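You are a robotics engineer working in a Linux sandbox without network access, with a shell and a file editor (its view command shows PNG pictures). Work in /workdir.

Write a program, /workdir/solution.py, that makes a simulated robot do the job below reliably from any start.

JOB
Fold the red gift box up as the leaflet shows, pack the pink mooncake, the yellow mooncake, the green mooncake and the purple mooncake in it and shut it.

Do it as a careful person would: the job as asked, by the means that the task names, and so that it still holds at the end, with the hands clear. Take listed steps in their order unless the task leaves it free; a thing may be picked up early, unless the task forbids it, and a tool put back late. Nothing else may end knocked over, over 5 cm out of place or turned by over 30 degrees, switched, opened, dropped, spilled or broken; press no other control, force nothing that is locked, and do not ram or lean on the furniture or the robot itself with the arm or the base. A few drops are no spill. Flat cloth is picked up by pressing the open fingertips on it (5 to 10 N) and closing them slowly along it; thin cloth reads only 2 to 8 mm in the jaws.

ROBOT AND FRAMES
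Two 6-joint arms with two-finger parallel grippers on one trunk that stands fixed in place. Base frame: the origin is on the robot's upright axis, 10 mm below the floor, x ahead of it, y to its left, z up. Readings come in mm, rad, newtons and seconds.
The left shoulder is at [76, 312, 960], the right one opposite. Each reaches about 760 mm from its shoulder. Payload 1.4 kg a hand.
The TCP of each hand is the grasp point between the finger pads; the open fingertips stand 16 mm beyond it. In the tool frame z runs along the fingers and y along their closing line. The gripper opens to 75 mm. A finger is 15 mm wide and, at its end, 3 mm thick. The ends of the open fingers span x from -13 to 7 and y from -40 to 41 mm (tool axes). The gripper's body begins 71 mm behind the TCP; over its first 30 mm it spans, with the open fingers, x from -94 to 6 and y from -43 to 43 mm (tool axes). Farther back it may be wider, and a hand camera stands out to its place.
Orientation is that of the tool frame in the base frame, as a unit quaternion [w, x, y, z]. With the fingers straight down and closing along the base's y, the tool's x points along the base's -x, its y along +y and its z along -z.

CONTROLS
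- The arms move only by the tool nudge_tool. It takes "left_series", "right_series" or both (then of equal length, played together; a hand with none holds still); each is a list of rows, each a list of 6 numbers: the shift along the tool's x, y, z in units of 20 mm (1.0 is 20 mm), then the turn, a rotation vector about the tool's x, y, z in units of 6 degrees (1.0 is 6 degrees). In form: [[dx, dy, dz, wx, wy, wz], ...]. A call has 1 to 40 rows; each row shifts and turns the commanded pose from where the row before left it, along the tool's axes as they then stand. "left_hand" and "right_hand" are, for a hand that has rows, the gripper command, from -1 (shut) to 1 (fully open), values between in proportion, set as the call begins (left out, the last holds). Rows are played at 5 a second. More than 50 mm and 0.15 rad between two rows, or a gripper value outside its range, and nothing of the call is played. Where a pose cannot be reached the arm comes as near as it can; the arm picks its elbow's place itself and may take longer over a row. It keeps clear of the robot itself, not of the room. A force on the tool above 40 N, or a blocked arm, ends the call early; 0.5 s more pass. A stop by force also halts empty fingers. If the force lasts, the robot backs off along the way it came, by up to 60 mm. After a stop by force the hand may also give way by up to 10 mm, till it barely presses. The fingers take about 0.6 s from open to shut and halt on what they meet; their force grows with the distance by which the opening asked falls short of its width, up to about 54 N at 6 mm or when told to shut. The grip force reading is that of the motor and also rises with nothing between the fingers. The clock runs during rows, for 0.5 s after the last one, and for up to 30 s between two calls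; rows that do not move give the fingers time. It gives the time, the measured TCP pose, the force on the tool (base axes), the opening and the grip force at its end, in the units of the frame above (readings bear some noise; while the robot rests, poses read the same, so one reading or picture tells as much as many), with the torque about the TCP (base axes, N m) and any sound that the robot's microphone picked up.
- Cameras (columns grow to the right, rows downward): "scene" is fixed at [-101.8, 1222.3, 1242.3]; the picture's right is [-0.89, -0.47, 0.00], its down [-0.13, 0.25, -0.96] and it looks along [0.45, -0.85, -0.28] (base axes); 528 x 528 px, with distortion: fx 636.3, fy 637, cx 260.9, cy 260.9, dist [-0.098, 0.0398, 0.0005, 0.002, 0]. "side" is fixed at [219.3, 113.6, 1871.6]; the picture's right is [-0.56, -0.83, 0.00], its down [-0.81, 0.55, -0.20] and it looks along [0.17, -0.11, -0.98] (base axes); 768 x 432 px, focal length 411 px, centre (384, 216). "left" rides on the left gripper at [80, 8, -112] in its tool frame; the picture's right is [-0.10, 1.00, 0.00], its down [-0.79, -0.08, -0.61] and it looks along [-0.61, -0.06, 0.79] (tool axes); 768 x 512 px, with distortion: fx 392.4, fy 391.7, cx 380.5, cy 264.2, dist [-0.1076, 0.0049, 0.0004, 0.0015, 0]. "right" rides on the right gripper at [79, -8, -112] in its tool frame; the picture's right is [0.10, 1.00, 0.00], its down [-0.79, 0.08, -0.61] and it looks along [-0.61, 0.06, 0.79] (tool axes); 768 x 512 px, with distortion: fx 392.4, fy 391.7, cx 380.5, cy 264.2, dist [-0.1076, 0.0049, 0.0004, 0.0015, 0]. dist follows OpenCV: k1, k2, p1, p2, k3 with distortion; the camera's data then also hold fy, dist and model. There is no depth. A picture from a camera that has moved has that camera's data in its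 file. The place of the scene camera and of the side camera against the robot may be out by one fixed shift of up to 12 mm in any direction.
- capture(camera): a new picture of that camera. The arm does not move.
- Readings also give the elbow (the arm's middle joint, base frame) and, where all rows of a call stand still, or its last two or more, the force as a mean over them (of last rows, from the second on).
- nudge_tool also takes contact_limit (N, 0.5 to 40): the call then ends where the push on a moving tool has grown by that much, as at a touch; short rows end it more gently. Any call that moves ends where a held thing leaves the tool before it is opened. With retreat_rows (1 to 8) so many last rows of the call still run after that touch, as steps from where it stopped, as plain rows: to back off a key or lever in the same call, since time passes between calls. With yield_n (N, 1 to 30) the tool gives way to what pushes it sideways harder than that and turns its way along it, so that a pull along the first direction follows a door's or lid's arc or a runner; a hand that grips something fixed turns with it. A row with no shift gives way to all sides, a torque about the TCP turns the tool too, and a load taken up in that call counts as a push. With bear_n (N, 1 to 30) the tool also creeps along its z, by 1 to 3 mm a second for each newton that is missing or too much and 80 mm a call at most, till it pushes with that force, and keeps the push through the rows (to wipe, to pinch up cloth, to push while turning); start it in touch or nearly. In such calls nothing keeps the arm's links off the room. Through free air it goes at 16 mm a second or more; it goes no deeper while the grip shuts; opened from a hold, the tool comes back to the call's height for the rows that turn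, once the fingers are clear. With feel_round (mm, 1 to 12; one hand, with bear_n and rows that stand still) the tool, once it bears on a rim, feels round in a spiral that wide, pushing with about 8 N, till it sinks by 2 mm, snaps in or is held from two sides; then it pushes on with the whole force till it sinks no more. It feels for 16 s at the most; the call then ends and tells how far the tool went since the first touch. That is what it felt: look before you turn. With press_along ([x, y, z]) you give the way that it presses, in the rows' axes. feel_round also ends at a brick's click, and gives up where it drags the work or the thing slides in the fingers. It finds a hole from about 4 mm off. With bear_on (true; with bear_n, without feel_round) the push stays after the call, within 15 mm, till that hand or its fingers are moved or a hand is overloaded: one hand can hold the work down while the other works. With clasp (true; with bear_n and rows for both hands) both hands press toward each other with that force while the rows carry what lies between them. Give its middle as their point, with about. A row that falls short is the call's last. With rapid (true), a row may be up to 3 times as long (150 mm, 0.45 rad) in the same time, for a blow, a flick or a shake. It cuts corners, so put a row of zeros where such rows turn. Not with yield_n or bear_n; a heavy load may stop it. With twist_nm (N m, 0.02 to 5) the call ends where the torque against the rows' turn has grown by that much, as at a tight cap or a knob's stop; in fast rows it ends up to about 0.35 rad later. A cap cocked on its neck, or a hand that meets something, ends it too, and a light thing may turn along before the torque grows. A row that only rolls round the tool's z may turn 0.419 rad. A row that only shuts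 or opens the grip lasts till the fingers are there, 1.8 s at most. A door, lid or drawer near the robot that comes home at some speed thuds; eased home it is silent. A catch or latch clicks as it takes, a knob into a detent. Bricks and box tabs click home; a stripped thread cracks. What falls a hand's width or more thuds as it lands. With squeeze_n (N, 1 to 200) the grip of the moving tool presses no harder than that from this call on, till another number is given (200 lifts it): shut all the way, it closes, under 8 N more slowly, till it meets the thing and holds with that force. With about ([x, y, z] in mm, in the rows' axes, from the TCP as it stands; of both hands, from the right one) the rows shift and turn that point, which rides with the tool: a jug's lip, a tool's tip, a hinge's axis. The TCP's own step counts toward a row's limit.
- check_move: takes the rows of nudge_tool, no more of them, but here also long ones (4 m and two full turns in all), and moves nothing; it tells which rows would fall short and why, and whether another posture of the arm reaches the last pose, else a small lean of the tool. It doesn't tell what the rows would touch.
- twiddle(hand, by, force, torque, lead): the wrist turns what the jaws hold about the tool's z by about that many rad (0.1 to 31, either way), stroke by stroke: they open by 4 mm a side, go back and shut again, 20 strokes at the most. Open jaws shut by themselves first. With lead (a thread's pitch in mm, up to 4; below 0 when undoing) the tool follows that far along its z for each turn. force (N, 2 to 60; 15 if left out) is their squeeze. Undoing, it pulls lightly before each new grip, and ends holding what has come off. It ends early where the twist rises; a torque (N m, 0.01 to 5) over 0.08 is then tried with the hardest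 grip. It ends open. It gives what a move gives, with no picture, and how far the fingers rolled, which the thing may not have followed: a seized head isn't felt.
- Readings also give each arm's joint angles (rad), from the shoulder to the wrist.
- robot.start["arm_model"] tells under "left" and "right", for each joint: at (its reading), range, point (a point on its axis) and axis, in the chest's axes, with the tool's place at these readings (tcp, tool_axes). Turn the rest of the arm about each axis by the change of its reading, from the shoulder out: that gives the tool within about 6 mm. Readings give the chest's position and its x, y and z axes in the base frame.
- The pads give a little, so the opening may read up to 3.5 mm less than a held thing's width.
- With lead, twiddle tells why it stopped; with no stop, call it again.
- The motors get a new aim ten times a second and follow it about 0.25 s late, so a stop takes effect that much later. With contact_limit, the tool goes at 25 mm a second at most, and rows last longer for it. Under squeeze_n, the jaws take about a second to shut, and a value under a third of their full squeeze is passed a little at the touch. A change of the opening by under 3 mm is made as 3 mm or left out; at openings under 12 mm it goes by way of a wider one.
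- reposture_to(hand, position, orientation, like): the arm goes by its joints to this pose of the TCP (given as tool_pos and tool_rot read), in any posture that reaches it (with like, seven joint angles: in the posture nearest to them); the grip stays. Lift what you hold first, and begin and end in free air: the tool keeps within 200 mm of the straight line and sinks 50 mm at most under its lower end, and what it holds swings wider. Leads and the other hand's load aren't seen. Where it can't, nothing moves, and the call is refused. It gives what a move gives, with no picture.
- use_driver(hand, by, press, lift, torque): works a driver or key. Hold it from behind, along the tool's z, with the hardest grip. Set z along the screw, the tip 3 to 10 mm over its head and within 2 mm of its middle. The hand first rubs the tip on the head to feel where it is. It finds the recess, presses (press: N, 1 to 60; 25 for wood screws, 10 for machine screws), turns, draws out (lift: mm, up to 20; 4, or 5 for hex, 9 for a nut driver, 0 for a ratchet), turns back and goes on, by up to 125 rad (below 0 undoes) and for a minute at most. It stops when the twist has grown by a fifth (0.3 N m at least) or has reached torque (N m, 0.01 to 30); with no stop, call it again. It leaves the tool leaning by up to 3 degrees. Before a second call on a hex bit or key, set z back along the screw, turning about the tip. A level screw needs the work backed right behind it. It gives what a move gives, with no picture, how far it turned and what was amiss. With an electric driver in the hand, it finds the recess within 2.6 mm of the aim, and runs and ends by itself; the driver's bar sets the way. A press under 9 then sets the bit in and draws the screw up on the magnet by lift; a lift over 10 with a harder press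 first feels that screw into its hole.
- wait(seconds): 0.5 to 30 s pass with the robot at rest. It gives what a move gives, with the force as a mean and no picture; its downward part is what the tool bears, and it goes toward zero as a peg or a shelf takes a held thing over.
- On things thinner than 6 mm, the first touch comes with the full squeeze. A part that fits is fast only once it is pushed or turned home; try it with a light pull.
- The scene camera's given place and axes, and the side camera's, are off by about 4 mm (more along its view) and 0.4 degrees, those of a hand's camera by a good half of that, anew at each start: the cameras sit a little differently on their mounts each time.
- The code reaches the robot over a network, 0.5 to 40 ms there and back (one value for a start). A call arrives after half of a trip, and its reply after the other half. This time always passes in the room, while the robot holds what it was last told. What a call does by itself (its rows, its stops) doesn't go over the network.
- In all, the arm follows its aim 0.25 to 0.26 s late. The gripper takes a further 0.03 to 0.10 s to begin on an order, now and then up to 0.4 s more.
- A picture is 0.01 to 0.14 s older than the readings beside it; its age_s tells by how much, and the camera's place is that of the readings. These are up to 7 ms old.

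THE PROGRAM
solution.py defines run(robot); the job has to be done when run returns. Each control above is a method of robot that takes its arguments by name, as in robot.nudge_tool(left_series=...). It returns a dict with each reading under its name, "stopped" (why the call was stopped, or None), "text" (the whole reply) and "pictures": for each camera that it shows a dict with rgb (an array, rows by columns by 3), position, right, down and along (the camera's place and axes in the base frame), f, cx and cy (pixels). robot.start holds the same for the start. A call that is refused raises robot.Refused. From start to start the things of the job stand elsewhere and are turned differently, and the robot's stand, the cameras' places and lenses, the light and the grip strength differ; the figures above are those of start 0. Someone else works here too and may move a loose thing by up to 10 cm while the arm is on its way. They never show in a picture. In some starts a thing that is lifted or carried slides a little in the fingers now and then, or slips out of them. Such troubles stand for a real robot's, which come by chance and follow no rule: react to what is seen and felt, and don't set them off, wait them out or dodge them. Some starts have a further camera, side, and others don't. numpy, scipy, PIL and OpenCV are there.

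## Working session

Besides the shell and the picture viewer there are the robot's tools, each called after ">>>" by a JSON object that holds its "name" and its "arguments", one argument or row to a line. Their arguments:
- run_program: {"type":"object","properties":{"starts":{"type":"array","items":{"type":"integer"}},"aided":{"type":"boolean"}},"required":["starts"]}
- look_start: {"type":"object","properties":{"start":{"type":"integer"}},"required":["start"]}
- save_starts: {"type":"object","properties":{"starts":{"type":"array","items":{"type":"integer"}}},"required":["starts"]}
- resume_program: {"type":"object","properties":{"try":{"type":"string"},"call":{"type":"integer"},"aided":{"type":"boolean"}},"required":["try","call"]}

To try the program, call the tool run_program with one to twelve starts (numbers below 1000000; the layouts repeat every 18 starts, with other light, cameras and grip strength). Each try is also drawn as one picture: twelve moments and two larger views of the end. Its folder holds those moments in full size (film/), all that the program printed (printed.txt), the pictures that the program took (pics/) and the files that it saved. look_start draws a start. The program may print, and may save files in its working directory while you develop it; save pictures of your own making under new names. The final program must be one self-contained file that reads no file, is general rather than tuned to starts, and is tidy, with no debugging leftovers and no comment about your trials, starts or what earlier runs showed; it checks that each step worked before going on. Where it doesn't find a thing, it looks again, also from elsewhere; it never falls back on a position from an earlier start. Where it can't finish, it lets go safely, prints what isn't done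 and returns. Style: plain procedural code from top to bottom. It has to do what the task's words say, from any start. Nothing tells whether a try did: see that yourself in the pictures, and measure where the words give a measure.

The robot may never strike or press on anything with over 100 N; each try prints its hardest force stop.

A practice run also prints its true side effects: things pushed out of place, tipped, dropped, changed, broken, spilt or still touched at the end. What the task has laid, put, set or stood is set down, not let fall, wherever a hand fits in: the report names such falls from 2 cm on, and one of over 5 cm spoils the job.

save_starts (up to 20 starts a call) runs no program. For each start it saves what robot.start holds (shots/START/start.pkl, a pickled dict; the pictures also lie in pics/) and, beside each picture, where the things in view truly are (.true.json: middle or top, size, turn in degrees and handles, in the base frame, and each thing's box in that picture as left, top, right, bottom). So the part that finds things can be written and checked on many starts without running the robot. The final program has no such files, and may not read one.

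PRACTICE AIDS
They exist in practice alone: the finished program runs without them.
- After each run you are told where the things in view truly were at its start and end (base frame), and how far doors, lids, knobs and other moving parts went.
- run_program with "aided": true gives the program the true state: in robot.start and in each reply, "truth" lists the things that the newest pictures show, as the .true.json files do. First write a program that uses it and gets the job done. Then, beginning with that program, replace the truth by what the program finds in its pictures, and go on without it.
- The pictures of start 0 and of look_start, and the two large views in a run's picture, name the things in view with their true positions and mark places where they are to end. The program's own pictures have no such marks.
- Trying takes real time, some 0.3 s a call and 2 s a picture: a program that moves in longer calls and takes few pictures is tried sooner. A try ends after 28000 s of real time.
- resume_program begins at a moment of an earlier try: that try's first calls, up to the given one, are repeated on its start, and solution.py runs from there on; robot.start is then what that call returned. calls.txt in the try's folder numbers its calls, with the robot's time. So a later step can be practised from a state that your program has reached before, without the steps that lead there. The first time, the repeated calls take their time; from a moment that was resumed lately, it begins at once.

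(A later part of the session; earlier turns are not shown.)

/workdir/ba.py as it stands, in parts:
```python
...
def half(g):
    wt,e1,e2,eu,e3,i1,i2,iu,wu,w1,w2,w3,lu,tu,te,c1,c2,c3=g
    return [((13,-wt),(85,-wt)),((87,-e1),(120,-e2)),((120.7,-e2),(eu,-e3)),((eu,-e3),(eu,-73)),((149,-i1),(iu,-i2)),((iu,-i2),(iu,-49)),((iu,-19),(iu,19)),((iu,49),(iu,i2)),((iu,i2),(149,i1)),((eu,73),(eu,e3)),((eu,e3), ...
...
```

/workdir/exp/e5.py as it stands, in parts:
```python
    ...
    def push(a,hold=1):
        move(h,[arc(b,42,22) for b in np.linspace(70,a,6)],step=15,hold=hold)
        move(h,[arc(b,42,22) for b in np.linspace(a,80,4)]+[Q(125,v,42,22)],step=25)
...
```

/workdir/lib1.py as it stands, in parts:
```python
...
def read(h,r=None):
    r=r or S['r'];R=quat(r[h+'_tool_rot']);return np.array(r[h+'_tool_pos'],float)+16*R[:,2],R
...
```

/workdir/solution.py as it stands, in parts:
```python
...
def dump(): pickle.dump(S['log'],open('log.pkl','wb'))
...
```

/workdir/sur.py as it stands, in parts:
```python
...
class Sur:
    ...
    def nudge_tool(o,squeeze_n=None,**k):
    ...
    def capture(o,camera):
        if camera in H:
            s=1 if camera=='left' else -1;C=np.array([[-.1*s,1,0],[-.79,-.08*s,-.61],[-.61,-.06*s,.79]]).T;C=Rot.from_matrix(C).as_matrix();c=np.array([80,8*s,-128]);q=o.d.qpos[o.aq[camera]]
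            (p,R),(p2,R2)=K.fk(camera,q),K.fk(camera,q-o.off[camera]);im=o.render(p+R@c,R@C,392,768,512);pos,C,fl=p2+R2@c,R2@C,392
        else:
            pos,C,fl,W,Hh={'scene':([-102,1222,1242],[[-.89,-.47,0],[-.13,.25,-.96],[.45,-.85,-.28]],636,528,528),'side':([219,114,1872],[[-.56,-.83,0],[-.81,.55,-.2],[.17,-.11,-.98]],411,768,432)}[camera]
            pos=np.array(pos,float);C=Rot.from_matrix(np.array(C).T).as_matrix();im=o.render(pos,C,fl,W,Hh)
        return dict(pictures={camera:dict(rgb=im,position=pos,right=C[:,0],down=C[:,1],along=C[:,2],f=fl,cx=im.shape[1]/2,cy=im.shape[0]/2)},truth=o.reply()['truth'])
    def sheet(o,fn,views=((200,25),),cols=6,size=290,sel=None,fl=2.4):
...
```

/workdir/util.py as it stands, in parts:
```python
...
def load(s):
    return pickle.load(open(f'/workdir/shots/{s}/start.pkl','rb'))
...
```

```bash
mkdir -p /workdir/src && cd /workdir/src && cat > a_core.py <<'E'
"""Fold the red gift box as its leaflet shows, pack the four mooncakes and shut it.

Lengths are in mm. The box frame has its origin on the table under the middle of the box's
floor, with u to the box's right and v toward its lid.
"""
import cv2
import numpy as np
from scipy.ndimage import map_coordinates
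from scipy.optimize import least_squares
from scipy.spatial.transform import Rotation

HANDS = ("left", "right")
SIDE = {"left": -1, "right": 1}
OTHER = {"left": "right", "right": "left"}


class Unfinished(Exception):
    """A step that cannot be completed."""


# ---------------------------------------------------------------- rotations

DOWN = np.diag([-1.0, 1.0, -1.0])


def rot(vector):
    return cv2.Rodrigues(np.asarray(vector, float))[0]


def unrot(matrix):
    return Rotation.from_matrix(matrix).as_rotvec()


def turn(axis, degrees):
    return rot(np.eye(3)["xyz".index(axis)] * np.radians(degrees))


def cos(degrees):
    return np.cos(np.radians(degrees))


def sin(degrees):
    return np.sin(np.radians(degrees))


def wrap(degrees, period=360):
    return (degrees + period / 2) % period - period / 2


# ---------------------------------------------------------------- the blank

CARD = 2.5


def cut_blank():
    """Each panel's parent, a point on its crease, the way it extends from there, and its outline."""
    def both(half):
        return half + [(-u, v) for u, v in half[::-1]]

    panels = {
        "floor": (None, None, None, both([(88.5, -64), (88.5, 64)])),
        "front wall": ("floor", (0, -64), (0, -1), both([(4, -113), (12.5, -122.7), (86, -122.7), (86, -64)])),
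        "back wall": ("floor", (0, 64), (0, 1), both([(86, 64), (86, 122.7)])),
        "lid": ("back wall", (0, 122.7), (0, 1), both([(78, 122.7), (78, 246.3)])),
        "tuck flap": ("lid", (0, 246.3), (0, 1), both([(73, 246.3), (73, 280), (70, 290), (62, 297.5), (52, 300.3)])),
    }
    ear = [(85.2, 68.2), (141.5, 68.2), (145.7, 72.5), (145.7, 104.6), (120.7, 118.4), (85.2, 120.7)]
    wing = [(77.5, 125), (87, 127.3), (97, 134), (107, 144.6), (117, 159.7), (126.6, 178.4), (126.6, 224.3),
            (77.5, 241.5)]
    for side, s in SIDE.items():
        for name, parent, outline in (
                ("outer wall", "floor", [(88.5, -66.3), (146.5, -66.3), (146.5, 66.3), (88.5, 66.3)]),
                ("wall top", side + " outer wall", [(146.5, -61.8), (153, -61.8), (153, 61.8), (146.5, 61.8)]),
                ("inner wall", side + " wall top", [(153, -61.6), (210.3, -58.7), (210.3, 58.7), (153, 61.6)]),
                ("front ear", "front wall", [(u, -v) for u, v in ear]),
                ("back ear", "back wall", ear),
                ("lid wing", "lid", wing)):
            panels[f"{side} {name}"] = (parent, (s * outline[0][0], 0), (s, 0), [(s * u, v) for u, v in outline])
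    return panels


PANELS = cut_blank()
CREASES = list(PANELS)[1:]

# ---------------------------------------------------------------- what the pictures tell
# One vector holds the box's place (x, y, table height, heading in degrees), its creases' angles
# (degrees), each arm's errors (joint zeros, then its mount's shift and tilt, then its camera's
# tilt, in mrad and mm), each fixed camera's errors, and the leeway granted to the newest picture.

BOX = np.arange(4)
FOLD = {name: 4 + i for i, name in enumerate(CREASES)}
ERRORS = {"left": np.arange(20, 35), "right": np.arange(35, 50), "scene": np.arange(50, 56), "side": np.arange(56, 62)}
LEEWAY = np.arange(62, 68)
ARM_DOUBT = [30, 30, 30, 60, 50, 60, 8, 5, 5, 10, 15, 5, 4, 4, 4]
CAMERA_DOUBT = [8, 8, 8, 7, 7, 7]
belief = np.zeros(68)
covariance = np.diag(np.r_[30, 30, 20, 5, [0.01] * 16, ARM_DOUBT * 2, CAMERA_DOUBT * 2, [1] * 6] ** 2.0)


def doubt(indices, amount):
    """Allow for these figures having changed by about this much."""
    covariance[indices, indices] += np.square(amount)


def angle(crease):
    return belief[FOLD[crease]]


def panel_frames(state):
    """For each panel, the rotation and shift that take its flat outline into the base frame."""
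    frames = {"floor": (turn("z", state[3]), state[:3] + [0, 0, CARD / 2])}
    for name in CREASES:
        parent, crease, way, _ = PANELS[name]
        rotation, shift = frames[parent]
        fold = rot(np.array([way[1], -way[0], 0]) * np.radians(state[FOLD[name]]))
        crease = np.array([*crease, 0])
        frames[name] = (rotation @ fold, shift + rotation @ (crease - fold @ crease))
    return frames


# ---------------------------------------------------------------- the arms
# A pose is the place of the point between the fingers' ends, and the tool's axes.

TIP = 16
JOINT_LOW = np.array([-2.583, -1.535, 0.035, -1.535, 0.035, -2.059])
JOINT_HIGH = np.array([3.019, 2.059, 3.054, 1.535, 3.106, 2.059])
STIFFNESS = np.array([80, 80, 80, 40, 15, 15]) * 1000.0  # N mm per rad
FRICTION = np.array([6, 19, 14, 15, 15, 17]) / 1000      # rad that a joint trails its aim
SAG = np.array([0, -2, -2, 0, 0, 0]) / 1000              # rad
PLAY = np.array([4, 3, 0, 3.5, 4.5, 4]) / 1000           # rad that a link trails its motor
FLEX = np.array([0, 1.8, 0.5, 21, 16, 0]) / 1000         # rad per N m of the arm's own weight
arms = {hand: {} for hand in HANDS}


def forward(hand, joints):
    """The nominal pose at these joint angles, and the torque of the arm's weight on each joint."""
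    s = -SIDE[hand]
    points = np.array([[60, 0, 919], [80, 0, 960], [80, 0, 1224], [325, 0, 1284], [364.5, 0, 1210], [325, 0, 1175],
                       [281, 0, 1027.7]]) + [0, 300 * s, 0]
    axes = np.array([[0, 0, -s], [0, 1, 0], [0, 1, 0], [0, 1, 0], [s, 0, 0], [0, 0, s]], float)
    tool = DOWN
    for i, change in enumerate(joints - np.array([0, 0, 1, 1, 1, 0]) * np.pi / 2):
        step = rot(axes[i] * change)
        points[i + 1:] = points[i] + (points[i + 1:] - points[i]) @ step.T
        axes[i + 1:] = axes[i + 1:] @ step.T
        tool = step @ tool
    centres = np.array([points[0], points[1:3].mean(0), points[2:4].mean(0), points[3], points[4],
                        points[6] + tool @ [-30, 0, -120]])
    borne = np.triu(np.ones((6, 6))) * [0, 11.8, 9.8, 4.4, 3.9, 7.8]
    moment = (borne @ centres - borne.sum(1)[:, None] * points[:6]) / 1000
    return points[6], tool, moment[:, 0] * axes[:, 1] - moment[:, 1] * axes[:, 0]


def inverse(hand, place, tool):
    """The nominal joint angles for a pose, and how far they are from a limit (below 0: out of reach)."""
    s = -SIDE[hand]
    wrist = place + tool @ [-44, 0, -182.3] - [60, 300 * s, 960]
    bearing = np.arctan2(wrist[1], wrist[0])
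    local = rot([0, 0, -bearing]) @ tool @ DOWN
    pitch = np.arctan2(local[0, 2], local[2, 2])
    roll = -np.arcsin(np.clip(local[1, 2], -1, 1))
    spin = np.arctan2(local[1, 0], local[1, 1])
    out, up = np.hypot(wrist[0], wrist[1]) - 20 + 74 * np.sin(pitch), wrist[2] + 74 * np.cos(pitch)
    span, upper, fore = np.hypot(out, up), 264, np.hypot(245, 60)
    bend = np.arccos(np.clip((span ** 2 - upper ** 2 - fore ** 2) / (2 * upper * fore), -1, 1))
    shoulder = np.arctan2(out, up) - np.arctan2(fore * np.sin(bend), upper + fore * np.cos(bend))
    elbow = bend + np.arctan2(60, 245)
    joints = np.array([-s * bearing, shoulder, elbow, np.pi + pitch - shoulder - elbow, np.pi / 2 + s * roll, s * spin])
    return joints, min((joints - JOINT_LOW).min(), (JOINT_HIGH - joints).min(), (512 - span) / 100)


def true_pose(hand, joints, drift, state):
    """Where the hand really is when its joints read so, having last moved the way of drift."""
    error = state[ERRORS[hand]]
    place, tool, _ = forward(hand, joints + error[:6] / 1000 + FLEX * forward(hand, joints)[2] - PLAY * drift)
    mount, tilt = np.array([60, -300 * SIDE[hand], 920]), rot(error[9:12] / 1000 + [0, 0.02, 0])
    return mount + error[6:9] + tilt @ (place - mount), tilt @ tool


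def joints_for(hand, place, tool):
    """The joint readings that really bring the hand to a pose, and how far they are from a limit."""
    error = belief[ERRORS[hand]]
    mount, tilt = np.array([60, -300 * SIDE[hand], 920]), rot(error[9:12] / 1000 + [0, 0.02, 0])
    joints, margin = inverse(hand, mount + tilt.T @ (place - mount - error[6:9]), tilt.T @ tool)
    stretched = margin < min((joints - JOINT_LOW).min(), (JOINT_HIGH - joints).min())
    joints = joints - error[:6] / 1000
    joints -= FLEX * forward(hand, joints)[2]
    return joints, min((joints - JOINT_LOW).min(), (JOINT_HIGH - joints).min(), margin if stretched else np.inf)


def take_readings(reply):
    for hand, arm in arms.items():
        tool = Rotation.from_quat(np.roll(reply[hand + "_tool_rot"], -1)).as_matrix()
        arm["read"] = (np.array(reply[hand + "_tool_pos"]) + TIP * tool[:, 2], tool)
        arm["joints"] = inverse(hand, *arm["read"])[0]
        arm["force"] = np.array(reply[hand + "_contact_force"])
        arm["gap"] = reply[hand + "_finger_gap"]


def where(hand):
    return true_pose(hand, arms[hand]["joints"], arms[hand]["drift"], belief)


def aim_of(hand):
    return true_pose(hand, arms[hand]["aim"], 0, belief)


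def start_afresh(hand):
    """Take the pose that the hand has got to as the one it was told."""
    arm = arms[hand]
    arm.update(told=arm["read"], aim=arm["joints"], drift=np.zeros(6), push=np.zeros(3))


def command_for(hand, place, tool, push):
    """The pose to tell a soft arm so that it gets to this one and pushes with this force."""
    arm = arms[hand]
    joints = np.clip(joints_for(hand, place, tool)[0], JOINT_LOW, JOINT_HIGH)
    arm["drift"] = np.clip(arm["drift"] + 8 * (joints - arm["aim"]) / FRICTION, -1, 1)
    arm["aim"], arm["push"] = joints, push
    told = joints + SAG + (FRICTION + PLAY) * arm["drift"]
    if push.any():
        here = forward(hand, joints)[0]
        told += [(forward(hand, joints + step)[0] - here) @ push for step in np.eye(6) * 1e-4] / STIFFNESS * 1e4
    return forward(hand, np.clip(told, JOINT_LOW + 0.01, JOINT_HIGH - 0.01))[:2]


def blend(first, second, share):
    return first[0] + (second[0] - first[0]) * share, first[1] @ rot(unrot(first[1].T @ second[1]) * share)


def steps_between(first, second, length, swing):
    return int(max(np.linalg.norm(second[0] - first[0]) / length,
                   np.linalg.norm(unrot(first[1].T @ second[1])) / swing)) + 1


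def move(robot, ways, speed=150, push=None, rest=0.0, gap=None, **options):
    """Move hands through their lists of poses, in step. push (N) builds up on the way and then stays."""
    poses = {hand: [aim_of(hand)] for hand in ways}
    for goals in zip(*ways.values()):
        legs = {hand: (poses[hand][-1], goal) for hand, goal in zip(ways, goals)}
        count = max(steps_between(*leg, speed / 5, 0.12) for leg in legs.values())
        for hand, leg in legs.items():
            poses[hand] += [blend(*leg, (i + 1) / count) for i in range(count)]
    for hand in ways:
        if min(joints_for(hand, *pose)[1] for pose in poses[hand][1:]) < -0.25:
            raise Unfinished(f"the {hand} hand cannot reach far enough")
    count = len(poses[hand]) - 1
    pushes = {hand: np.linspace(arms[hand]["push"], arms[hand]["push"] if push is None else push, count + 1)
              for hand in ways}
    rows = {hand: [] for hand in ways}
    for i in range(1, count + 1):
        legs = {hand: (arms[hand]["told"], command_for(hand, *poses[hand][i], pushes[hand][i])) for hand in ways}
        parts = max(steps_between(*leg, 46, 0.145) for leg in legs.values())
        for hand, leg in legs.items():
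            for part in range(parts):
                (old, old_tool), (new, new_tool) = arms[hand]["told"], blend(*leg, (part + 1) / parts)
                shift = old_tool.T @ (new - TIP * new_tool[:, 2] - old + TIP * old_tool[:, 2])
                rows[hand].append(np.r_[shift / 20, np.degrees(unrot(old_tool.T @ new_tool)) / 6].tolist())
                arms[hand]["told"] = (new, new_tool)
    for hand in ways:
        rows[hand] += [[0.0] * 6] * round(rest * 5)
        if gap is not None:
            options[hand + "_hand"] = gap / 37.5 - 1
    for first in range(0, len(rows[hand]), 40):
        reply = robot.nudge_tool(**{hand + "_series": rows[hand][first:first + 40] for hand in ways}, **options)
        take_readings(reply)
        if reply["stopped"]:
            for hand in ways:
                start_afresh(hand)
            raise Unfinished(reply["stopped"])


def box_pose(hand, u, v, z, spin=0, lean=0, rake=0, jaw=0):
    """A pose in the box frame, mirrored for the left hand so that u counts toward the hand's own side.

    From pointing down with the jaws closing along u, the hand spins (its camera outward), rakes (its
    fingers toward the lid) and leans (its fingers inward). The point placed lies jaw mm along the
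    closing line, toward the outer finger.
    """
    s, heading = SIDE[hand], turn("z", belief[3])
    tool = heading @ turn("z", 90) @ turn("x", s * lean) @ turn("y", -rake) @ turn("z", s * spin) @ DOWN
    return belief[:3] + heading @ [s * u, v, z] + s * jaw * tool[:, 1], tool


def in_box(hand):
    """Where the fingers' end is, in the same mirrored box frame."""
    return turn("z", -belief[3]) @ (where(hand)[0] - belief[:3]) * [SIDE[hand], 1, 1]


def go(robot, hands, *points, **options):
    """Move one hand, or both alike, through points given as for box_pose."""
    hands = [hands] if hands in HANDS else hands
    move(robot, {hand: [box_pose(hand, *point) for point in points] for hand in hands}, **options)


E
cat > b_see.py <<'E'
# ---------------------------------------------------------------- seeing

def corners(xs, ys, zs):
    return np.array([(x, y, z) for x in xs for y in ys for z in zs], float)


FINGER_SECTIONS = [corners((x, 6), (0, y), (z,)) for x, y, z in ((-5, 3, 0), (-32, 8, -28), (-45, 12, -38), (-95, 24, -66))]
HAND_BODY = [corners((-95, 6), (-62, 62), (-66, -105)), corners((-80, -8), (-36, 36), (-100, -270)),
             corners((68, 104), (-18, 18), (-124, -158)), corners((-10, 80), (-8, 8), (-135, -160))]


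def hand_solids(hand):
    """Convex pieces that cover a hand and its forearm as they now stand."""
    place, tool = where(hand)
    fingers = [(np.vstack(pair) + [0, arms[hand]["gap"] / 2, 0]) * [1, s, 1]
               for s in (-1, 1) for pair in zip(FINGER_SECTIONS, FINGER_SECTIONS[1:])]
    solids = [place + piece @ tool.T for piece in fingers + HAND_BODY]
    swing, shoulder = np.degrees(arms[hand]["joints"][:2])
    mount = np.array([60, -300 * SIDE[hand], 960])
    elbow = mount + turn("z", SIDE[hand] * swing) @ [20 + 264 * sin(shoulder), 0, 264 * cos(shoulder)]
    cube = corners(*[(-45, 45)] * 3)
    return solids + [np.vstack([elbow + cube, end + cube]) for end in (mount, place + tool @ [-44, 0, -182] + [0, 0, 70])]


def camera_pose(shot, state):
    """The camera's real place and axes for a picture."""
    error, leeway = state[ERRORS[shot["camera"]]], state[LEEWAY]
    axes = np.array([shot["right"], shot["down"], shot["along"]]).T
    if shot["camera"] not in HANDS:
        return shot["position"] + error[:3] + leeway[:3], rot(error[3:] / 1000) @ axes
    read_place, read_tool = shot["read"]
    place, tool = true_pose(shot["camera"], shot["joints"], shot["drift"], state)
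    tool = tool @ rot(leeway[3:] * 0.004)
    return (place + leeway[:3] * shot["leeway"] + tool @ (read_tool.T @ (shot["position"] - read_place) + shot["mount"]),
            tool @ rot(error[12:] / 1000) @ read_tool.T @ axes)


def project(shot, pose, points):
    """Pixels of base-frame points; those far outside the view stay outside it."""
    local = (points - pose[0]) @ pose[1]
    depth = np.maximum(local[..., 2], 5)
    x, y = local[..., 0] / depth, local[..., 1] / depth
    if shot.get("dist") is not None:
        k1, k2, p1, p2, k3 = shot["dist"]
        near = np.sqrt(np.minimum(1, 2.2 / (x * x + y * y + 1e-9)))
        a, b = x * near, y * near
        r = a * a + b * b
        gain = 1 + k1 * r + k2 * r ** 2 + k3 * r ** 3
        x, y = x * gain + 2 * p1 * a * b + p2 * (r + 2 * a * a), y * gain + p1 * (r + 2 * b * b) + 2 * p2 * a * b
    return np.stack([shot["f"] * x + shot["cx"], shot.get("fy", shot["f"]) * y + shot["cy"]], -1)


def pick(image, pixels, outside=0):
    return map_coordinates(image, [pixels[..., 1], pixels[..., 0]], output=float, order=1, cval=outside)


def redness(rgb):
    smooth = cv2.GaussianBlur(rgb.astype(np.float32), (0, 0), 0.7)
    return (smooth[..., 0] - smooth[..., 1:].max(-1)) / (smooth[..., 0] + 25)


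def develop(camera, picture):
    """Add to a picture where it is red, how far each pixel is from a red edge, and what the arms hide."""
    shot = dict(picture, camera=camera, position=np.array(picture["position"], float))
    if camera in HANDS:
        arm = arms[camera]
        shot.update(read=arm["read"], joints=arm["joints"], drift=arm["drift"], mount=arm.get("mount", np.zeros(3)),
                    leeway=4 if arm["push"].any() else 1)
    pose = camera_pose(shot, belief)
    hidden = np.zeros(shot["rgb"].shape[:2], np.uint8)
    for hand in HANDS:
        for solid in hand_solids(hand)[:7 if hand == camera else None]:
            if ((solid - pose[0]) @ pose[1][:, 2]).max() > 20:
                cv2.fillConvexPoly(hidden, cv2.convexHull(np.int32(project(shot, pose, solid))), 1)
    shot["hidden"] = cv2.dilate(hidden, np.ones((21, 21) if camera in HANDS else (9, 9), np.uint8))
    shot["red"] = red = np.uint8(redness(shot["rgb"]) > 0.3)
    outside, inside = (cv2.distanceTransform(mask, cv2.DIST_L2, 5) for mask in (1 - red, red))
    shot["edge"] = cv2.GaussianBlur(np.clip(outside - inside + red - 0.5, -200, 200).astype(np.float32), (0, 0), 1)
    return shot


def photograph(robot, camera):
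    return develop(camera, robot.capture(camera=camera)["pictures"][camera])


def rim_points(outline):
    """Points along a panel's edges, on both its faces."""
    outline = np.array(outline, float)
    points = np.vstack([np.linspace(a, b, int(np.linalg.norm(b - a) / 6) + 2)[1:-1]
                        for a, b in zip(outline, np.roll(outline, 1, 0))])
    return np.array([(u, v, z) for u, v in points for z in (-0.6, CARD / 2)])


RIMS = {name: rim_points(panel[3]) for name, panel in PANELS.items()}


def silhouette(shot, state, scale=1.0):
    """The pixels that the card would cover."""
    pose, frames = camera_pose(shot, state), panel_frames(state)
    mask = np.zeros([int(size * scale) for size in shot["red"].shape], np.uint8)
    for name, (rotation, shift) in frames.items():
        faces = np.array([[(u, v, z) for u, v in PANELS[name][3]] for z in (-0.6, CARD / 2)])
        faces = np.int32(((project(shot, pose, faces @ rotation.T + shift) + 0.5) * scale - 0.5) * 8)
        for face in faces if name == "front wall" else [cv2.convexHull(faces.reshape(-1, 2))]:
            cv2.fillPoly(mask, [face], 1, shift=3)
    return mask


def rim_pixels(shot, state):
    frames = panel_frames(state)
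    points = np.vstack([RIMS[name] @ rotation.T + shift for name, (rotation, shift) in frames.items()])
    return project(shot, camera_pose(shot, state), points)


def outline_in_view(shot, state):
    """Which rim points lie on the silhouette's edge, clear of slits and of the arms."""
    mask = cv2.morphologyEx(silhouette(shot, state), cv2.MORPH_CLOSE, np.ones((7, 7), np.uint8))
    pixels = rim_pixels(shot, state)
    return (pick(cv2.blur(mask.astype(np.float32), (3, 3)), pixels, 1) < 0.85) & (pick(shot["hidden"], pixels, 1) == 0)


def agreement(shot, state):
    """The share of the expected outline that lies on a red edge, and how many points were in view."""
    misses = pick(shot["edge"], rim_pixels(shot, state)[outline_in_view(shot, state)])
    return (np.abs(misses) < 2.5).sum() / max(len(misses), 1), len(misses)


def fit(shots, free, guess=None, reaches=(24, 16, 10, 6, 4, 3, 2, 2)):
    """Adjust the free figures till the card's outline lies on the red edges; give them and their covariance."""
    free = np.r_[free, LEEWAY].astype(int)
    state = (belief if guess is None else guess).copy()
    prior = np.linalg.inv(covariance[np.ix_(free, free)])
    for reach in reaches:
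        normal, pull = prior.copy(), prior @ (belief - state)[free]
        for shot in shots:
            seen = outline_in_view(shot, state)
            pixels = rim_pixels(shot, state)[seen]
            misses = pick(shot["edge"], pixels)
            slope = np.stack([(pick(shot["edge"], pixels + d, np.nan) - pick(shot["edge"], pixels - d, np.nan)) / 2
                              for d in np.eye(2)], -1)
            slope = np.nan_to_num(slope)
            weight = 0.15 / (1 + (misses / reach) ** 2) ** 2
            weight *= pick(shot["hidden"], pixels - slope * misses[:, None], 1) == 0
            rates = np.stack([((rim_pixels(shot, state + 0.01 * step)[seen] - pixels) * slope).sum(1) * 100
                              for step in np.eye(len(state))[free]], 1)
            normal += rates.T @ (rates * weight[:, None])
            pull -= rates.T @ (misses * weight)
        state[free] += np.linalg.solve(normal, pull)
    return state, np.linalg.inv(normal)[:-6, :-6]


def accept(free, state, spread):
    belief[free] = state[free]
    covariance[free, :] = covariance[:, free] = 0
    covariance[np.ix_(free, free)] = spread


def find_fingertips(hand, picture):
    """How far a hand's camera sits from its stated place, from where it shows the open fingers' ends."""
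    place, tool = arms[hand]["read"]
    pose = (np.array(picture["position"]), np.array([picture["right"], picture["down"], picture["along"]]).T)
    ends = np.array([place + tool @ [8.5, s * (arms[hand]["gap"] / 2 + 1), -2.5] for s in (-1, 1)])
    found = []
    for s, pixel in zip((-1, 1), project(picture, pose, ends)):
        zoom = np.array([[3, 0, 3 * (40 - pixel[0])], [0, 3, 3 * (28 - pixel[1])]])
        patch = np.log(cv2.warpAffine(picture["rgb"].max(-1).astype(np.float32), zoom, (240, 222)) + 25)
        finger = np.zeros((90, 120), np.float32)
        shape = np.array([(-1.5, 0), (2, 0), (16, 22), (22, 40), (-5, 40), (-6, 22), (-5, 9)]) * [s, 1] + [20, 6]
        cv2.fillPoly(finger, [np.int32(shape * 3)], 1)
        finger = cv2.GaussianBlur(finger, (0, 0), 7.5) - cv2.GaussianBlur(finger, (0, 0), 2.1)
        best = cv2.minMaxLoc(cv2.matchTemplate(patch, finger - finger.mean(), cv2.TM_CCORR))[3]
        found.append(pixel + np.array(best) / 3 - [20, 22])
    result = least_squares(lambda shift: (project(picture, pose, ends - tool @ shift) - found).ravel(), np.zeros(3))
    return result.x if np.abs(result.fun).max() < 1.5 else None


E
cd /workdir && cat > t.py <<'E'
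import pickle,time
exec(open('src/a_core.py').read()+open('src/b_see.py').read())
import lib1
np.set_printoptions(precision=1,suppress=True,linewidth=200)
cov0=covariance.copy()
for run in('013_start12','013_start2'):
    belief[:]=0;covariance[:]=cov0
    log=pickle.load(open(f'runs/{run}/log.pkl','rb'));take_readings(log[0])
    t=[t for t in log[0]['truth'] if t['name']=='red gift box'][0];belief[:4]=np.r_[t['centre'],t['yaw']]+[5,-5,4,2];print(t)
    for h in HANDS: start_afresh(h);arms[h]['mount']=find_fingertips(h,log[0]['pictures'][h])
    for e in log[1:]:
        if 'left_tool_pos' in e:
            take_readings(e);tag=e['tag']
            for h in HANDS: arms[h]['drift']=pickle.loads(e['saved'])[h]['lead']/lib1.LAG
        for c,p in(e.get('pictures') or {}).items():
            if tag: continue
            t0=time.time();s=develop(c,p);free=np.r_[BOX,20:62];st,sp=fit([s],free)
            d=(true_pose(c,s['joints'],s['drift'],st)[0]+st[62:65]-st[:3])-(where(c)[0]-belief[:3]) if c in HANDS else ''
            accept(free,st,sp);print(c,np.round(agreement(s,st),2).tolist(),st[:4],'pred err',d,'lee',st[62:],'%.1fs'%(time.time()-t0))
    print(belief[20:35],belief[35:50],belief[50:62])
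E
python3 t.py
```

```text
{'name': 'red gift box', 'centre': [325.0, -49.0, 751.0], 'size': [176.0, 128.0, 3.0], 'yaw': -95.0, 'tilt': 0, 'foot_top_z': [749.0, 752.0]}
side [1.0, 449.0] [334.1 -47.5 756.7 -95.2] pred err  lee [-0. -0. -0.  0.  0.  0.] 0.1s
scene [1.0, 227.0] [330.6 -49.5 754.5 -95.2] pred err  lee [0. 0. 0. 0. 0. 0.] 0.1s
right [1.0, 202.0] [325.4 -47.9 750.5 -95.3] pred err [ 4.8 -3.2 12.1] lee [ 0.1 -0.   0.1 -0.   0.1 -0.1] 0.2s
right [1.0, 171.0] [321.1 -48.7 752.8 -95.4] pred err [ 2.4 -5.6  2.5] lee [-0.1 -0.7  0.1  0.3  0.2  0.7] 0.2s
right [1.0, 111.0] [321.9 -50.4 753.6 -95.3] pred err [ 2.1 -2.6  0.1] lee [ 0.4 -0.4  0.2  0.3 -0.   0. ] 0.2s
right [1.0, 79.0] [321.1 -49.8 754.4 -95.3] pred err [1.7 0.7 0.4] lee [ 0.4 -0.1  0.2  0.1  0.5  0.4] 0.2s
right [0.98, 131.0] [320.4 -49.6 753.6 -95.4] pred err [0.1 1.1 2.2] lee [0.  0.4 0.7 0.1 0.6 0.2] 0.2s
right [0.97, 95.0] [320.4 -49.6 753.8 -95.4] pred err [0.8 0.3 0. ] lee [ 0.5  0.2  0.  -0.2 -0.1  0.6] 0.2s
right [1.0, 48.0] [320.1 -49.2 753.6 -95.4] pred err [-0.7 -1.4 -0.4] lee [-0.3 -0.2 -0.1 -0.1  0.1  0.4] 0.2s
right [0.98, 105.0] [320.  -48.9 753.9 -95.4] pred err [-0.5 -0.6 -1.3] lee [-0.2 -0.2 -0.6  0.2 -0.2 -0.2] 0.2s
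right [0.95, 63.0] [319.8 -48.9 754.  -95.4] pred err [ 0.6 -1.   0.5] lee [ 0.6 -0.7  0.3  0.7 -0.3  0. ] 0.2s
right [0.95, 64.0] [319.9 -48.9 754.2 -95.4] pred err [-0.8 -0.5 -1.4] lee [-0.6 -0.5 -1.1  1.4  0.2  0.1] 0.2s
left [1.0, 143.0] [320.9 -49.5 753.2 -95.4] pred err [-3.4  4.4 14.1] lee [-0.   0.   0.1  0.  -0.  -0. ] 0.2s
left [1.0, 187.0] [321.2 -48.5 753.1 -95.4] pred err [ 0.8 -0.7  0. ] lee [ 0.2 -0.  -0.1 -0.5 -0.1 -0.1] 0.2s
left [1.0, 116.0] [321.  -48.4 754.2 -95.4] pred err [ 1.5 -0.5  2.7] lee [ 0.6 -0.3  1.   0.6 -0.7  0.2] 0.2s
left [0.99, 90.0] [320.8 -49.  754.2 -95.4] pred err [1.3 1.8 1.5] lee [ 0.4  0.7  0.4  0.7  0.1 -0.6] 0.2s
left [0.99, 143.0] [320.7 -49.1 753.6 -95.4] pred err [-1.   0.4  2.1] lee [-0.4  0.2  0.7  0.3  0.8  0.1] 0.2s
left [1.0, 84.0] [320.7 -49.  753.7 -95.4] pred err [ 0.3 -0.5  0.5] lee [ 0.2 -0.4  0.5  0.7 -0.3 -0.4] 0.2s
left [0.99, 74.0] [320.6 -49.2 753.5 -95.4] pred err [-0.8  0.7 -0. ] lee [-0.4  0.1  0.   0.2  0.  -0.1] 0.2s
left [0.99, 112.0] [320.5 -49.4 753.4 -95.4] pred err [-0.6  1.4 -0.9] lee [-0.5  0.7 -0.5  0.1  0.4 -0.1] 0.2s
left [0.95, 79.0] [320.5 -49.4 753.4 -95.4] pred err [ 0.2  0.4 -0.6] lee [ 0.3  0.3 -0.4 -0.6 -0.1  0.1] 0.2s
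left [0.97, 70.0] [320.4 -49.5 753.3 -95.4] pred err [-1.5  1.6 -1.6] lee [-1.1  1.4 -1.3 -1.7  0.4 -0.2] 0.2s
[ -6.5 -13.3   1.8  10.5  -3.2  -1.4  -1.4   0.7   1.5   0.4 -33.8   0.2  -2.4  -0.5   1.3] [ -6.4 -12.7  -1.   80.7 -33.5 -69.1  14.6  -0.9  -0.9  -6.  -25.2  -0.2   3.9  -4.5  -1.4] [-4.   2.3  1.2 -0.7 -2.  -3.5 -8.6 -1.9 -2.5 -0.1  5.  -2.8]
{'name': 'red gift box', 'centre': [308.0, 19.0, 747.0], 'size': [176.0, 128.0, 3.0], 'yaw': -83.0, 'tilt': 0, 'foot_top_z': [746.0, 749.0]}
side [1.0, 454.0] [304.2  18.5 742.1 -82.7] pred err  lee [ 0. -0.  0.  0.  0.  0.] 0.1s
scene [0.73, 239.0] [310.9  25.3 739.3 -82.7] pred err  lee [-0.1 -0.1  0.   0.   0.   0. ] 0.1s
right [1.0, 177.0] [309.5  25.7 738.6 -82.7] pred err [4.1 2.7 2.4] lee [ 0. -0.  0. -0.  0. -0.] 0.2s
right [1.0, 199.0] [307.1  24.  740.4 -82.6] pred err [ 3.3 -3.6 -1.4] lee [ 0.2 -0.7 -0.3  0.7  0.2  0.6] 0.2s
right [1.0, 119.0] [307.   23.4 741.6 -82.6] pred err [ 1.6 -0.6  1.5] lee [ 0.4  0.   0.7 -0.2 -0.  -0.6] 0.2s
right [1.0, 77.0] [306.2  24.  743.  -82.7] pred err [2.3 0.  1. ] lee [ 0.5 -0.2  0.3 -0.3  0.4  0.5] 0.2s
right [0.99, 145.0] [306.   24.  742.7 -82.7] pred err [-0.4  0.6  1.5] lee [-0.3  0.3  0.5 -0.2  1.  -0.2] 0.2s
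right [0.99, 86.0] [306.2  23.7 742.9 -82.7] pred err [-0.2  1.1  0.2] lee [-0.1  0.8  0.2 -0.6 -0.2  0.4] 0.2s
right [1.0, 73.0] [305.8  23.9 743.1 -82.7] pred err [-0.5 -1.1 -1.2] lee [-0.4  0.  -0.5 -0.5  0.4 -0.2] 0.2s
right [1.0, 112.0] [305.8  24.1 743.7 -82.7] pred err [-1.3  0.3 -2.3] lee [-0.7  0.2 -1.1 -0.6 -0.4 -0.3] 0.2s
right [0.95, 80.0] [305.7  24.  743.8 -82.7] pred err [ 0.5 -0.5  0.6] lee [ 0.5 -0.4  0.4  0.4 -0.3  0.2] 0.2s
right [0.96, 76.0] [305.6  24.  743.9 -82.7] pred err [-1.2 -0.8 -1.3] lee [-1.  -0.7 -1.1  0.9  0.4 -0. ] 0.2s
left [1.0, 170.0] [305.7  22.1 743.6 -82.7] pred err [-0.  13.3  4.3] lee [-0.   0.1  0.   0.1 -0.   0.1] 0.2s
left [1.0, 178.0] [304.2  22.6 744.2 -82.6] pred err [1.6 3.4 0.8] lee [-0.   0.6 -0.1 -0.4  0.1 -0.9] 0.2s
left [1.0, 112.0] [304.2  22.8 745.  -82.6] pred err [ 1.3 -0.1  0.8] lee [ 0.4 -0.2  0.3  0.1 -0.3  0.2] 0.2s
left [0.98, 90.0] [303.1  22.6 746.2 -82.6] pred err [ 2.6 -1.4  1.1] lee [ 0.6 -0.2  0.4  0.6  0.1 -0.8] 0.2s
left [0.99, 135.0] [303.   22.6 745.7 -82.6] pred err [-1.  -0.7  0.6] lee [-0.5 -0.2  0.1 -0.1  0.6 -0.5] 0.2s
left [1.0, 87.0] [302.9  22.3 745.8 -82.6] pred err [ 0.4  0.9 -0.2] lee [ 0.2  0.7 -0.1 -0.1 -0.1 -0.4] 0.2s
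left [1.0, 62.0] [302.3  22.1 746.  -82.6] pred err [ 0.2  2.9 -1.8] lee [ 0.   0.5 -0.5  0.1  0.4 -0.6] 0.2s
left [0.99, 111.0] [302.4  21.9 746.2 -82.6] pred err [-0.5 -0.  -0.4] lee [-0.2  0.1 -0.2 -0.5 -0.3 -0.1] 0.2s
left [0.96, 55.0] [302.2  22.  746.2 -82.6] pred err [0.4 0.8 0.7] lee [ 0.5  0.6  0.5 -0.5 -0.3  0.1] 0.2s
left [0.99, 69.0] [302.3  22.  746.3 -82.6] pred err [-0.9  0.  -1. ] lee [-0.7  0.1 -0.8 -1.   0.1  0.2] 0.2s
[ -7.9  -9.    8.4  37.    2.7 -57.4   7.    3.3  -3.6   0.  -41.3   0.3  -0.4  -3.7  -0. ] [ -7.6  -1.2   6.4  23.1 -51.4 -39.9   4.9  -1.9  -1.1  -7.4 -41.1  -0.2   4.3  -1.6   0.5] [-10.4  -6.1   7.3  -8.2  -2.3   3.8  -0.7   1.7   5.4  -0.8   0.    1.5]
```

```bash
cd /workdir && python3 - <<'E'
s=open('src/a_core.py').read()
s=s.replace("""    mount, tilt = np.array([60, -300 * SIDE[hand], 920]), rot(error[9:12] / 1000 + [0, 0.02, 0])""","""    mount, tilt = np.array([60, -300 * SIDE[hand], 920]), rot(error[9:12] / 1000)""")
s=s.replace("""belief = np.zeros(68)
""","""ARM_USUAL = [0, 0, 0, 0, 0, 0, 7, 0, 0, 0, -18, 0, 0, 0, 0]
belief = np.r_[np.zeros(20), ARM_USUAL * 2, np.zeros(18)]
""")
open('src/a_core.py','w').write(s)
E
cat > src/c_steps.py <<'E'
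# ---------------------------------------------------------------- getting ready

def park(robot, hands, **options):
    move(robot, {hand: [(np.array([230, -430 * SIDE[hand], 960]), DOWN)] for hand in hands}, speed=220, **options)


def calibrate(robot, hand):
    free = np.r_[BOX, 20:62]
    for view in ((150, -20, 170, 0, 10, 10), (60, 0, 150, 50, 10, 10), (60, 80, 110, 10, 15, 25), (130, 40, 70, -30, 45, 0),
                 (170, 0, 60, 0, 5, 10), (40, -50, 80, 90, 25, 0), (50, 0, 70, 80, 10, 20), (60, 0, 60, 0, 20, 15)):
        if joints_for(hand, *box_pose(hand, *view))[1] > 0.03:
            go(robot, hand, view, speed=220, rest=0.2, gap=0)
            shot = photograph(robot, hand)
            state, spread = fit([shot], free)
            if agreement(shot, state)[0] > 0.8:
                accept(free, state, spread)
    go(robot, hand, (120, 0, 150, 0, 20, 15), speed=220)
    park(robot, [hand])


def hold(robot, hand, u, v, *attitude, force=12):
    go(robot, hand, (u + 30, v, 90, *attitude), (u, v, 15, *attitude), gap=0, speed=200)
    go(robot, hand, (u, v, 1, *attitude), speed=40)
    go(robot, hand, (u, v, 1, *attitude), (u, v, 1, *attitude), push=(0, 0, -force))


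def let_go(robot, hand, up=90):
    place, tool = aim_of(hand)
    move(robot, {hand: [(place + [0, 0, 4], tool)] * 2}, push=(0, 0, 0))
    move(robot, {hand: [(place - tool[:, 2] * up, tool)]})


def front_wall(robot, hand):
    def at(v, z, rake=15, jaw=-37.5):
        return 40, v, z, 90, 10, rake, jaw
    def arc(a, r=42, jaw=-37.5):
        return at(-64 - r * cos(a), 1 + r * sin(a), 15, jaw)
    go(robot, hand, at(-133, 90), at(-133, 15), gap=75, speed=200)
    go(robot, hand, at(-133, -3), at(-97, -3), speed=50)
    go(robot, hand, at(-97, 14), at(-93, 28), speed=50)
    go(robot, hand, at(-122, 22), at(-133, 12), at(-133, -1), speed=50)
    go(robot, hand, at(-100, -1), speed=50)
    go(robot, hand, at(-100, 15), speed=50)
    go(robot, hand, arc(45), speed=50)
    go(robot, hand, arc(70), arc(95), speed=80)
    go(robot, hand, arc(95, jaw=0), gap=0, speed=70)
    go(robot, hand, *[arc(a, 44, 0) for a in (115, 135, 155, 172)], speed=80, rest=1)
    go(robot, hand, *[arc(a, 44, 0) for a in (150, 120, 90, 65)], at(-85, 90, 15, 0), speed=100)
E
cat > src/z_dev.py <<'E'

# ======== development harness
import pickle as _pk, sys as _sys
np.set_printoptions(precision=1, suppress=True, linewidth=200)
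D = dict(n=0, log=[], tr={}, shown={}, sur=False, quiet=False)
def say(*a):
    if D['sur']:
        if not D['quiet']: print(*a)
    else:
        with open('out.txt', 'a') as f: print(*a, file=f)
def _short(n): return ''.join(w[0] for w in n.replace('red gift box ', '').split()).upper()
def fmt(v, d=0): return '(' + ' '.join(('%.' + str(d) + 'f') % (round(x, d) + 0.) for x in v) + ')'
def _state(full=False):
    o = []
    for n, t in D['tr'].items():
        if 'now' in t: s = '%d' % round(t['now'])
        elif 'yaw' in t and 'centre' in t: s = '%.0f,%.0f,%.0f/%.0f' % (*t['centre'], t['yaw']) + ('t%d' % t['tilt'] if t.get('tilt', 0) >= 1 else '')
        else: continue
        if (full and s != '0') or D['shown'].get(n, '0') != s: o.append(_short(n) + '=' + s)
        D['shown'][n] = s
    return ' '.join(sorted(o))
def _saved(): return _pk.dumps((belief, covariance, arms, D['n'], D['tr'], globals().get('notes')))
class _Spy:
    def __init__(o, r):
        o.r = r; o.start = r.start; o.Refused = r.Refused; o.keep(r.start, 0)
    def keep(o, r, n=1):
        D['n'] += n; D['last'] = r
        for t in r.get('truth') or []: D['tr'][t['name']] = t
        if not D['sur']: D['log'].append(dict(r, n=D['n'], saved=_saved()))
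        s = [l for l in (r.get('text') or '').split('\n') if 'sound' in l or 'heard' in l or 'click' in l or 'thud' in l]
        if s and n: say('   SOUND', s)
        return r
    def __getattr__(o, k): return lambda **a: o.keep(getattr(o.r, k)(**a))
_move = move
def move(robot, ways, **k):
    f = _sys._getframe(1)
    while f.f_code.co_name in ('go',): f = f.f_back
    try: _move(robot, ways, **k)
    finally:
        o = []
        for h in ways:
            B = turn('z', -belief[3]) * np.array([[SIDE[h]], [1], [1]]); a = B @ (aim_of(h)[0] - belief[:3]); m = min(joints_for(h, *w)[1] for w in ways[h])
            o += [h[0] + fmt(a) + 'e' + fmt(in_box(h) - a) + 'F' + fmt(B @ arms[h]['force']) + ('g%.0f' % arms[h]['gap'] if 1 < arms[h]['gap'] < 74 else '') + ('LIM%.2f' % m if m < .02 else '')]
        say(D['n'], f.f_code.co_name[:7], *o, _state(), D['last'].get('hits', ''))
        if D['sur']: robot.r.shot('%d' % D['n'])
def true_angle(n): return D['tr'].get('red gift box ' + n, {}).get('now')
def from_truth(folds=True):
    t = D['tr']['red gift box']; belief[:4] = *t['centre'][:2], t['centre'][2] - 1.25, t['yaw']
    for n in CREASES if folds else (): belief[FOLD[n]] = true_angle(n) or 0
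def snap(robot, *cams):
    if not D['sur']:
        for c in cams: robot.capture(camera=c)
def begin(robot):
    from_truth()
    if D['sur']: return park(robot, HANDS)
    for h in HANDS: arms[h]['mount'] = find_fingertips(h, robot.start['pictures'][h])
    park(robot, HANDS)
    for c in ('side', 'scene'): accept(np.r_[BOX, 20:62], *fit([photograph(robot, c)], np.r_[BOX, 20:62]))
    for h in HANDS: calibrate(robot, h)
    say('belief', belief[:4])
_run = globals().get('run')
def run(robot):
    take_readings(robot.start) if 'left_tool_pos' in robot.start else None
    if globals().get('SAVED'):
        b, c, a, D['n'], D['tr'], nt = _pk.loads(SAVED); belief[:] = b; covariance[:] = c; arms.update(a)
        if nt: notes.update(nt)
        if 'left_tool_pos' in robot.start: take_readings(robot.start)
    else:
        for h in HANDS: start_afresh(h)
    robot = _Spy(robot)
    try: main(robot)
    except Unfinished as e: say('UNFINISHED', e)
    finally:
        say('END t=%.0f' % D['last'].get('t', 0), _state(True))
        if not D['sur']:
            for e in D['log']:
                e['pictures'] = {c: dict(p, rgb=cv2.imencode('.jpg', p['rgb'], [1, 96])[1]) for c, p in (e.get('pictures') or {}).items()}
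            _pk.dump(D['log'], open('log.pkl', 'wb'))
E
cat > mk.py <<'E'
import sys,pickle,glob
# mk.py exp [run call]
def source(exp): return ''.join(open(f).read() for f in sorted(glob.glob('/workdir/src/*.py')))+open(f'/workdir/exp/{exp}.py').read()
if __name__=='__main__':
    s=source(sys.argv[1])
    if len(sys.argv)>2:
        L=pickle.load(open(glob.glob(f'runs/{sys.argv[2]}*')[0]+'/log.pkl','rb'))
        s+='\nSAVED=%r\n'%[e for e in L if e['n']==int(sys.argv[3])][-1]['saved']
    open('solution.py','w').write(s)
E
cat > sim.py <<'E'
import sys,numpy as np,pickle,mujoco
from mk import source
import sur
def sim(exp,quiet=False,every=0,par={},**k):
    G={'__name__':'sol'};src=source(exp);open('/tmp/src.py','w').write(src);exec(compile(src,'/tmp/src.py','exec'),G);G.update(par)
    k={**G.get('SETUP',{}),**k};r=sur.Sur(**k);r.every=every
    G['D'].update(sur=True,quiet=quiet);G['belief'][20:]=0;G['covariance'][20:62,20:62]*=1e-4
    for n in('PLAY','FLEX','SAG'): G[n][:]=0
    G['run'](r);return r,G
if __name__=='__main__':
    k=eval('dict(%s)'%(sys.argv[2] if len(sys.argv)>2 else ''));views=k.pop('views',((235,25),));sel=k.pop('sel',slice(-24,None));size=k.pop('size',290);fl=k.pop('fl',2.4)
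    r,G=sim(sys.argv[1],**k);r.sheet('v/s.png',views,sel=r.film[sel],size=size,cols=1740//size,fl=fl)
E
cat > exp/f1.py <<'E'
def main(robot):
    begin(robot)
    hold(robot,'left',55,30,0,40,10)
    front_wall(robot,'right')
    snap(robot,'right','left','scene')
E
python3 sim.py f1 "sel=slice(-12,None)"
```

```text
1 park l(430 -170 220)e(0 1 0)F(2 10 6) r(430 -170 220)e(0 1 -1)F(1 9 5) RGB=400,0,741/-90 
2 hold l(55 30 15)e(0 2 1)F(5 -6 5)  
3 hold l(55 30 1)e(0 2 3)F(5 -7 8) RGB=400,-0,741/-90 Lf+0~B
4 hold l(55 30 1)e(-1 2 3)F(5 -7 19)  Lf+0~B
5 front_w r(42 -97 25)e(0 0 -1)F(0 1 6) RGB=400,0,741/-90 Lf+0~B
6 front_w r(42 -61 7)e(-2 -35 1)F(9 -20 18) RGB=401,0,741/-90 Lf+0~B Rf+0~table
7 front_w r(42 -57 38)e(0 -19 -7)F(0 -6 -5) FW=20 RGB=404,-0,741/-89 Rf+0~table Lf+0~B Rf+0~FW
8 front_w r(42 -97 9)e(-1 0 3)F(1 2 11) FW=3 RGB=404,0,741/-89 Lf+0~B Rf+0~FW Rf+0~table
9 front_w r(42 -64 9)e(-1 -32 -1)F(8 -18 15)  Rf+0~table Lf+0~B
10 front_w r(42 -64 25)e(-2 -13 -5)F(0 -4 -6) FW=10 RGB=406,0,741/-88 Rf+0~table Lf+0~B Rf+0~FW
11 front_w r(42 -57 40)e(-2 -6 0)F(-2 -1 -3) FW=6 Lf+0~B Rf+0~FW
12 front_w r(42 -24 52)e(-2 -2 -1)F(5 -8 1) RGB=406,1,741/-88 Lf+0~B
13 front_w r(40 -60 43)e(0 0 0)F(-5 8 -1) FW=5 Lf+0~B
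14 front_w r(40 -20 7)e(-2 2 1)F(4 -7 4)  Lf+0~B
15 front_w r(40 -85 90)e(0 0 1)F(1 2 -6) RGB=406,2,741/-88 Lf+0~B
END t=25 FW=5 RGB=406,2,741/-88
```

View /workdir/v/s.png

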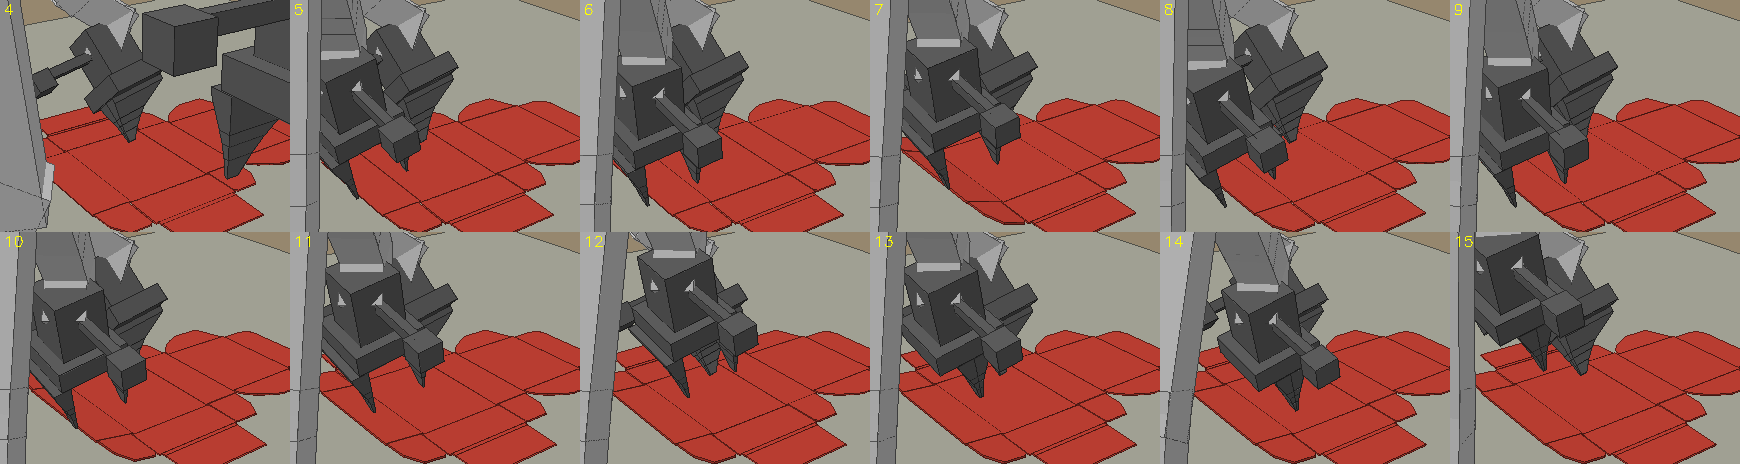

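```bash
cd /workdir && sed -i 's/at(-133, -3), at(-97, -3), speed=50)/at(-130, -2), speed=40)\n    go(robot, hand, at(-100, -1), speed=50)/' src/c_steps.py && python3 sim.py f1 "pose=(308,19,-83)" | cut -c1-150 && python3 sim.py f1 "pose=(467,0,-90)" | grep -c LIM; python3 mk.py f1
```

```text
1 park l(417 -27 220)e(0 1 0)F(1 10 6) r(436 -132 220)e(0 1 -1)F(2 9 5) RGB=308,19,741/-83 
2 hold l(55 30 15)e(0 1 0)F(7 -4 8)  
3 hold l(55 30 1)e(-1 2 3)F(7 -5 13) RGB=308,18,741/-83 Lf+0~B
4 hold l(55 30 1)e(-1 2 3)F(6 -5 23) RGB=308,19,741/-83 Lf+0~B
5 front_w r(42 -97 25)e(0 0 -1)F(0 1 7) RGB=309,19,741/-83 Lf+0~B
6 front_w r(42 -94 8)e(-1 -1 4)F(-1 -4 15)  Lf+0~B Rf+0~table
7 front_w r(42 -64 9)e(-2 -30 -1)F(8 -17 17)  Rf+0~table Lf+0~B
8 front_w r(42 -57 38)e(2 -19 -7)F(-1 -7 -5) FW=20 RGB=312,18,741/-82 Rf+0~table Lf+0~B Rf+0~FW
9 front_w r(42 -97 9)e(-1 0 3)F(1 2 13) FW=4 RGB=312,19,741/-82 Lf+0~B Rf+0~FW Rf+0~table
10 front_w r(42 -64 9)e(-2 -32 -1)F(8 -18 17)  Rf+0~table Lf+0~B
11 front_w r(42 -64 25)e(-1 -13 -5)F(0 -4 -6) FW=11 RGB=313,19,741/-81 Rf+0~table Lf+0~B Rf+0~FW
12 front_w r(42 -57 40)e(-1 -14 -4)F(-1 -6 -6) FW=28 Lf+0~B Rf+0~FW
13 front_w r(42 -24 52)e(-2 -38 -7)F(7 -19 10) FW=43 RGB=314,19,741/-81 Lf+0~B Rf+0~FW
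14 front_w r(40 -60 43)e(1 -22 2)F(1 -8 12)g4 FW=52 RGB=321,20,741/-80 Lf+0~B Rf+0~FW Rf-0~FW
15 front_w r(40 -20 7)e(-4 25 21)F(8 -4 14) FW=155 LFE=-11 RFE=-11 RGB=321,21,741/-80 Lf+0~B Rf+0~FW Rf-0~FW
16 front_w r(40 -85 90)e(4 5 2)F(0 3 -6) FW=86 LFE=0 RFE=0 Lf+0~B Rf+0~FW Rf-0~FW
END t=26 FW=86 RGB=321,21,741/-80
0
```

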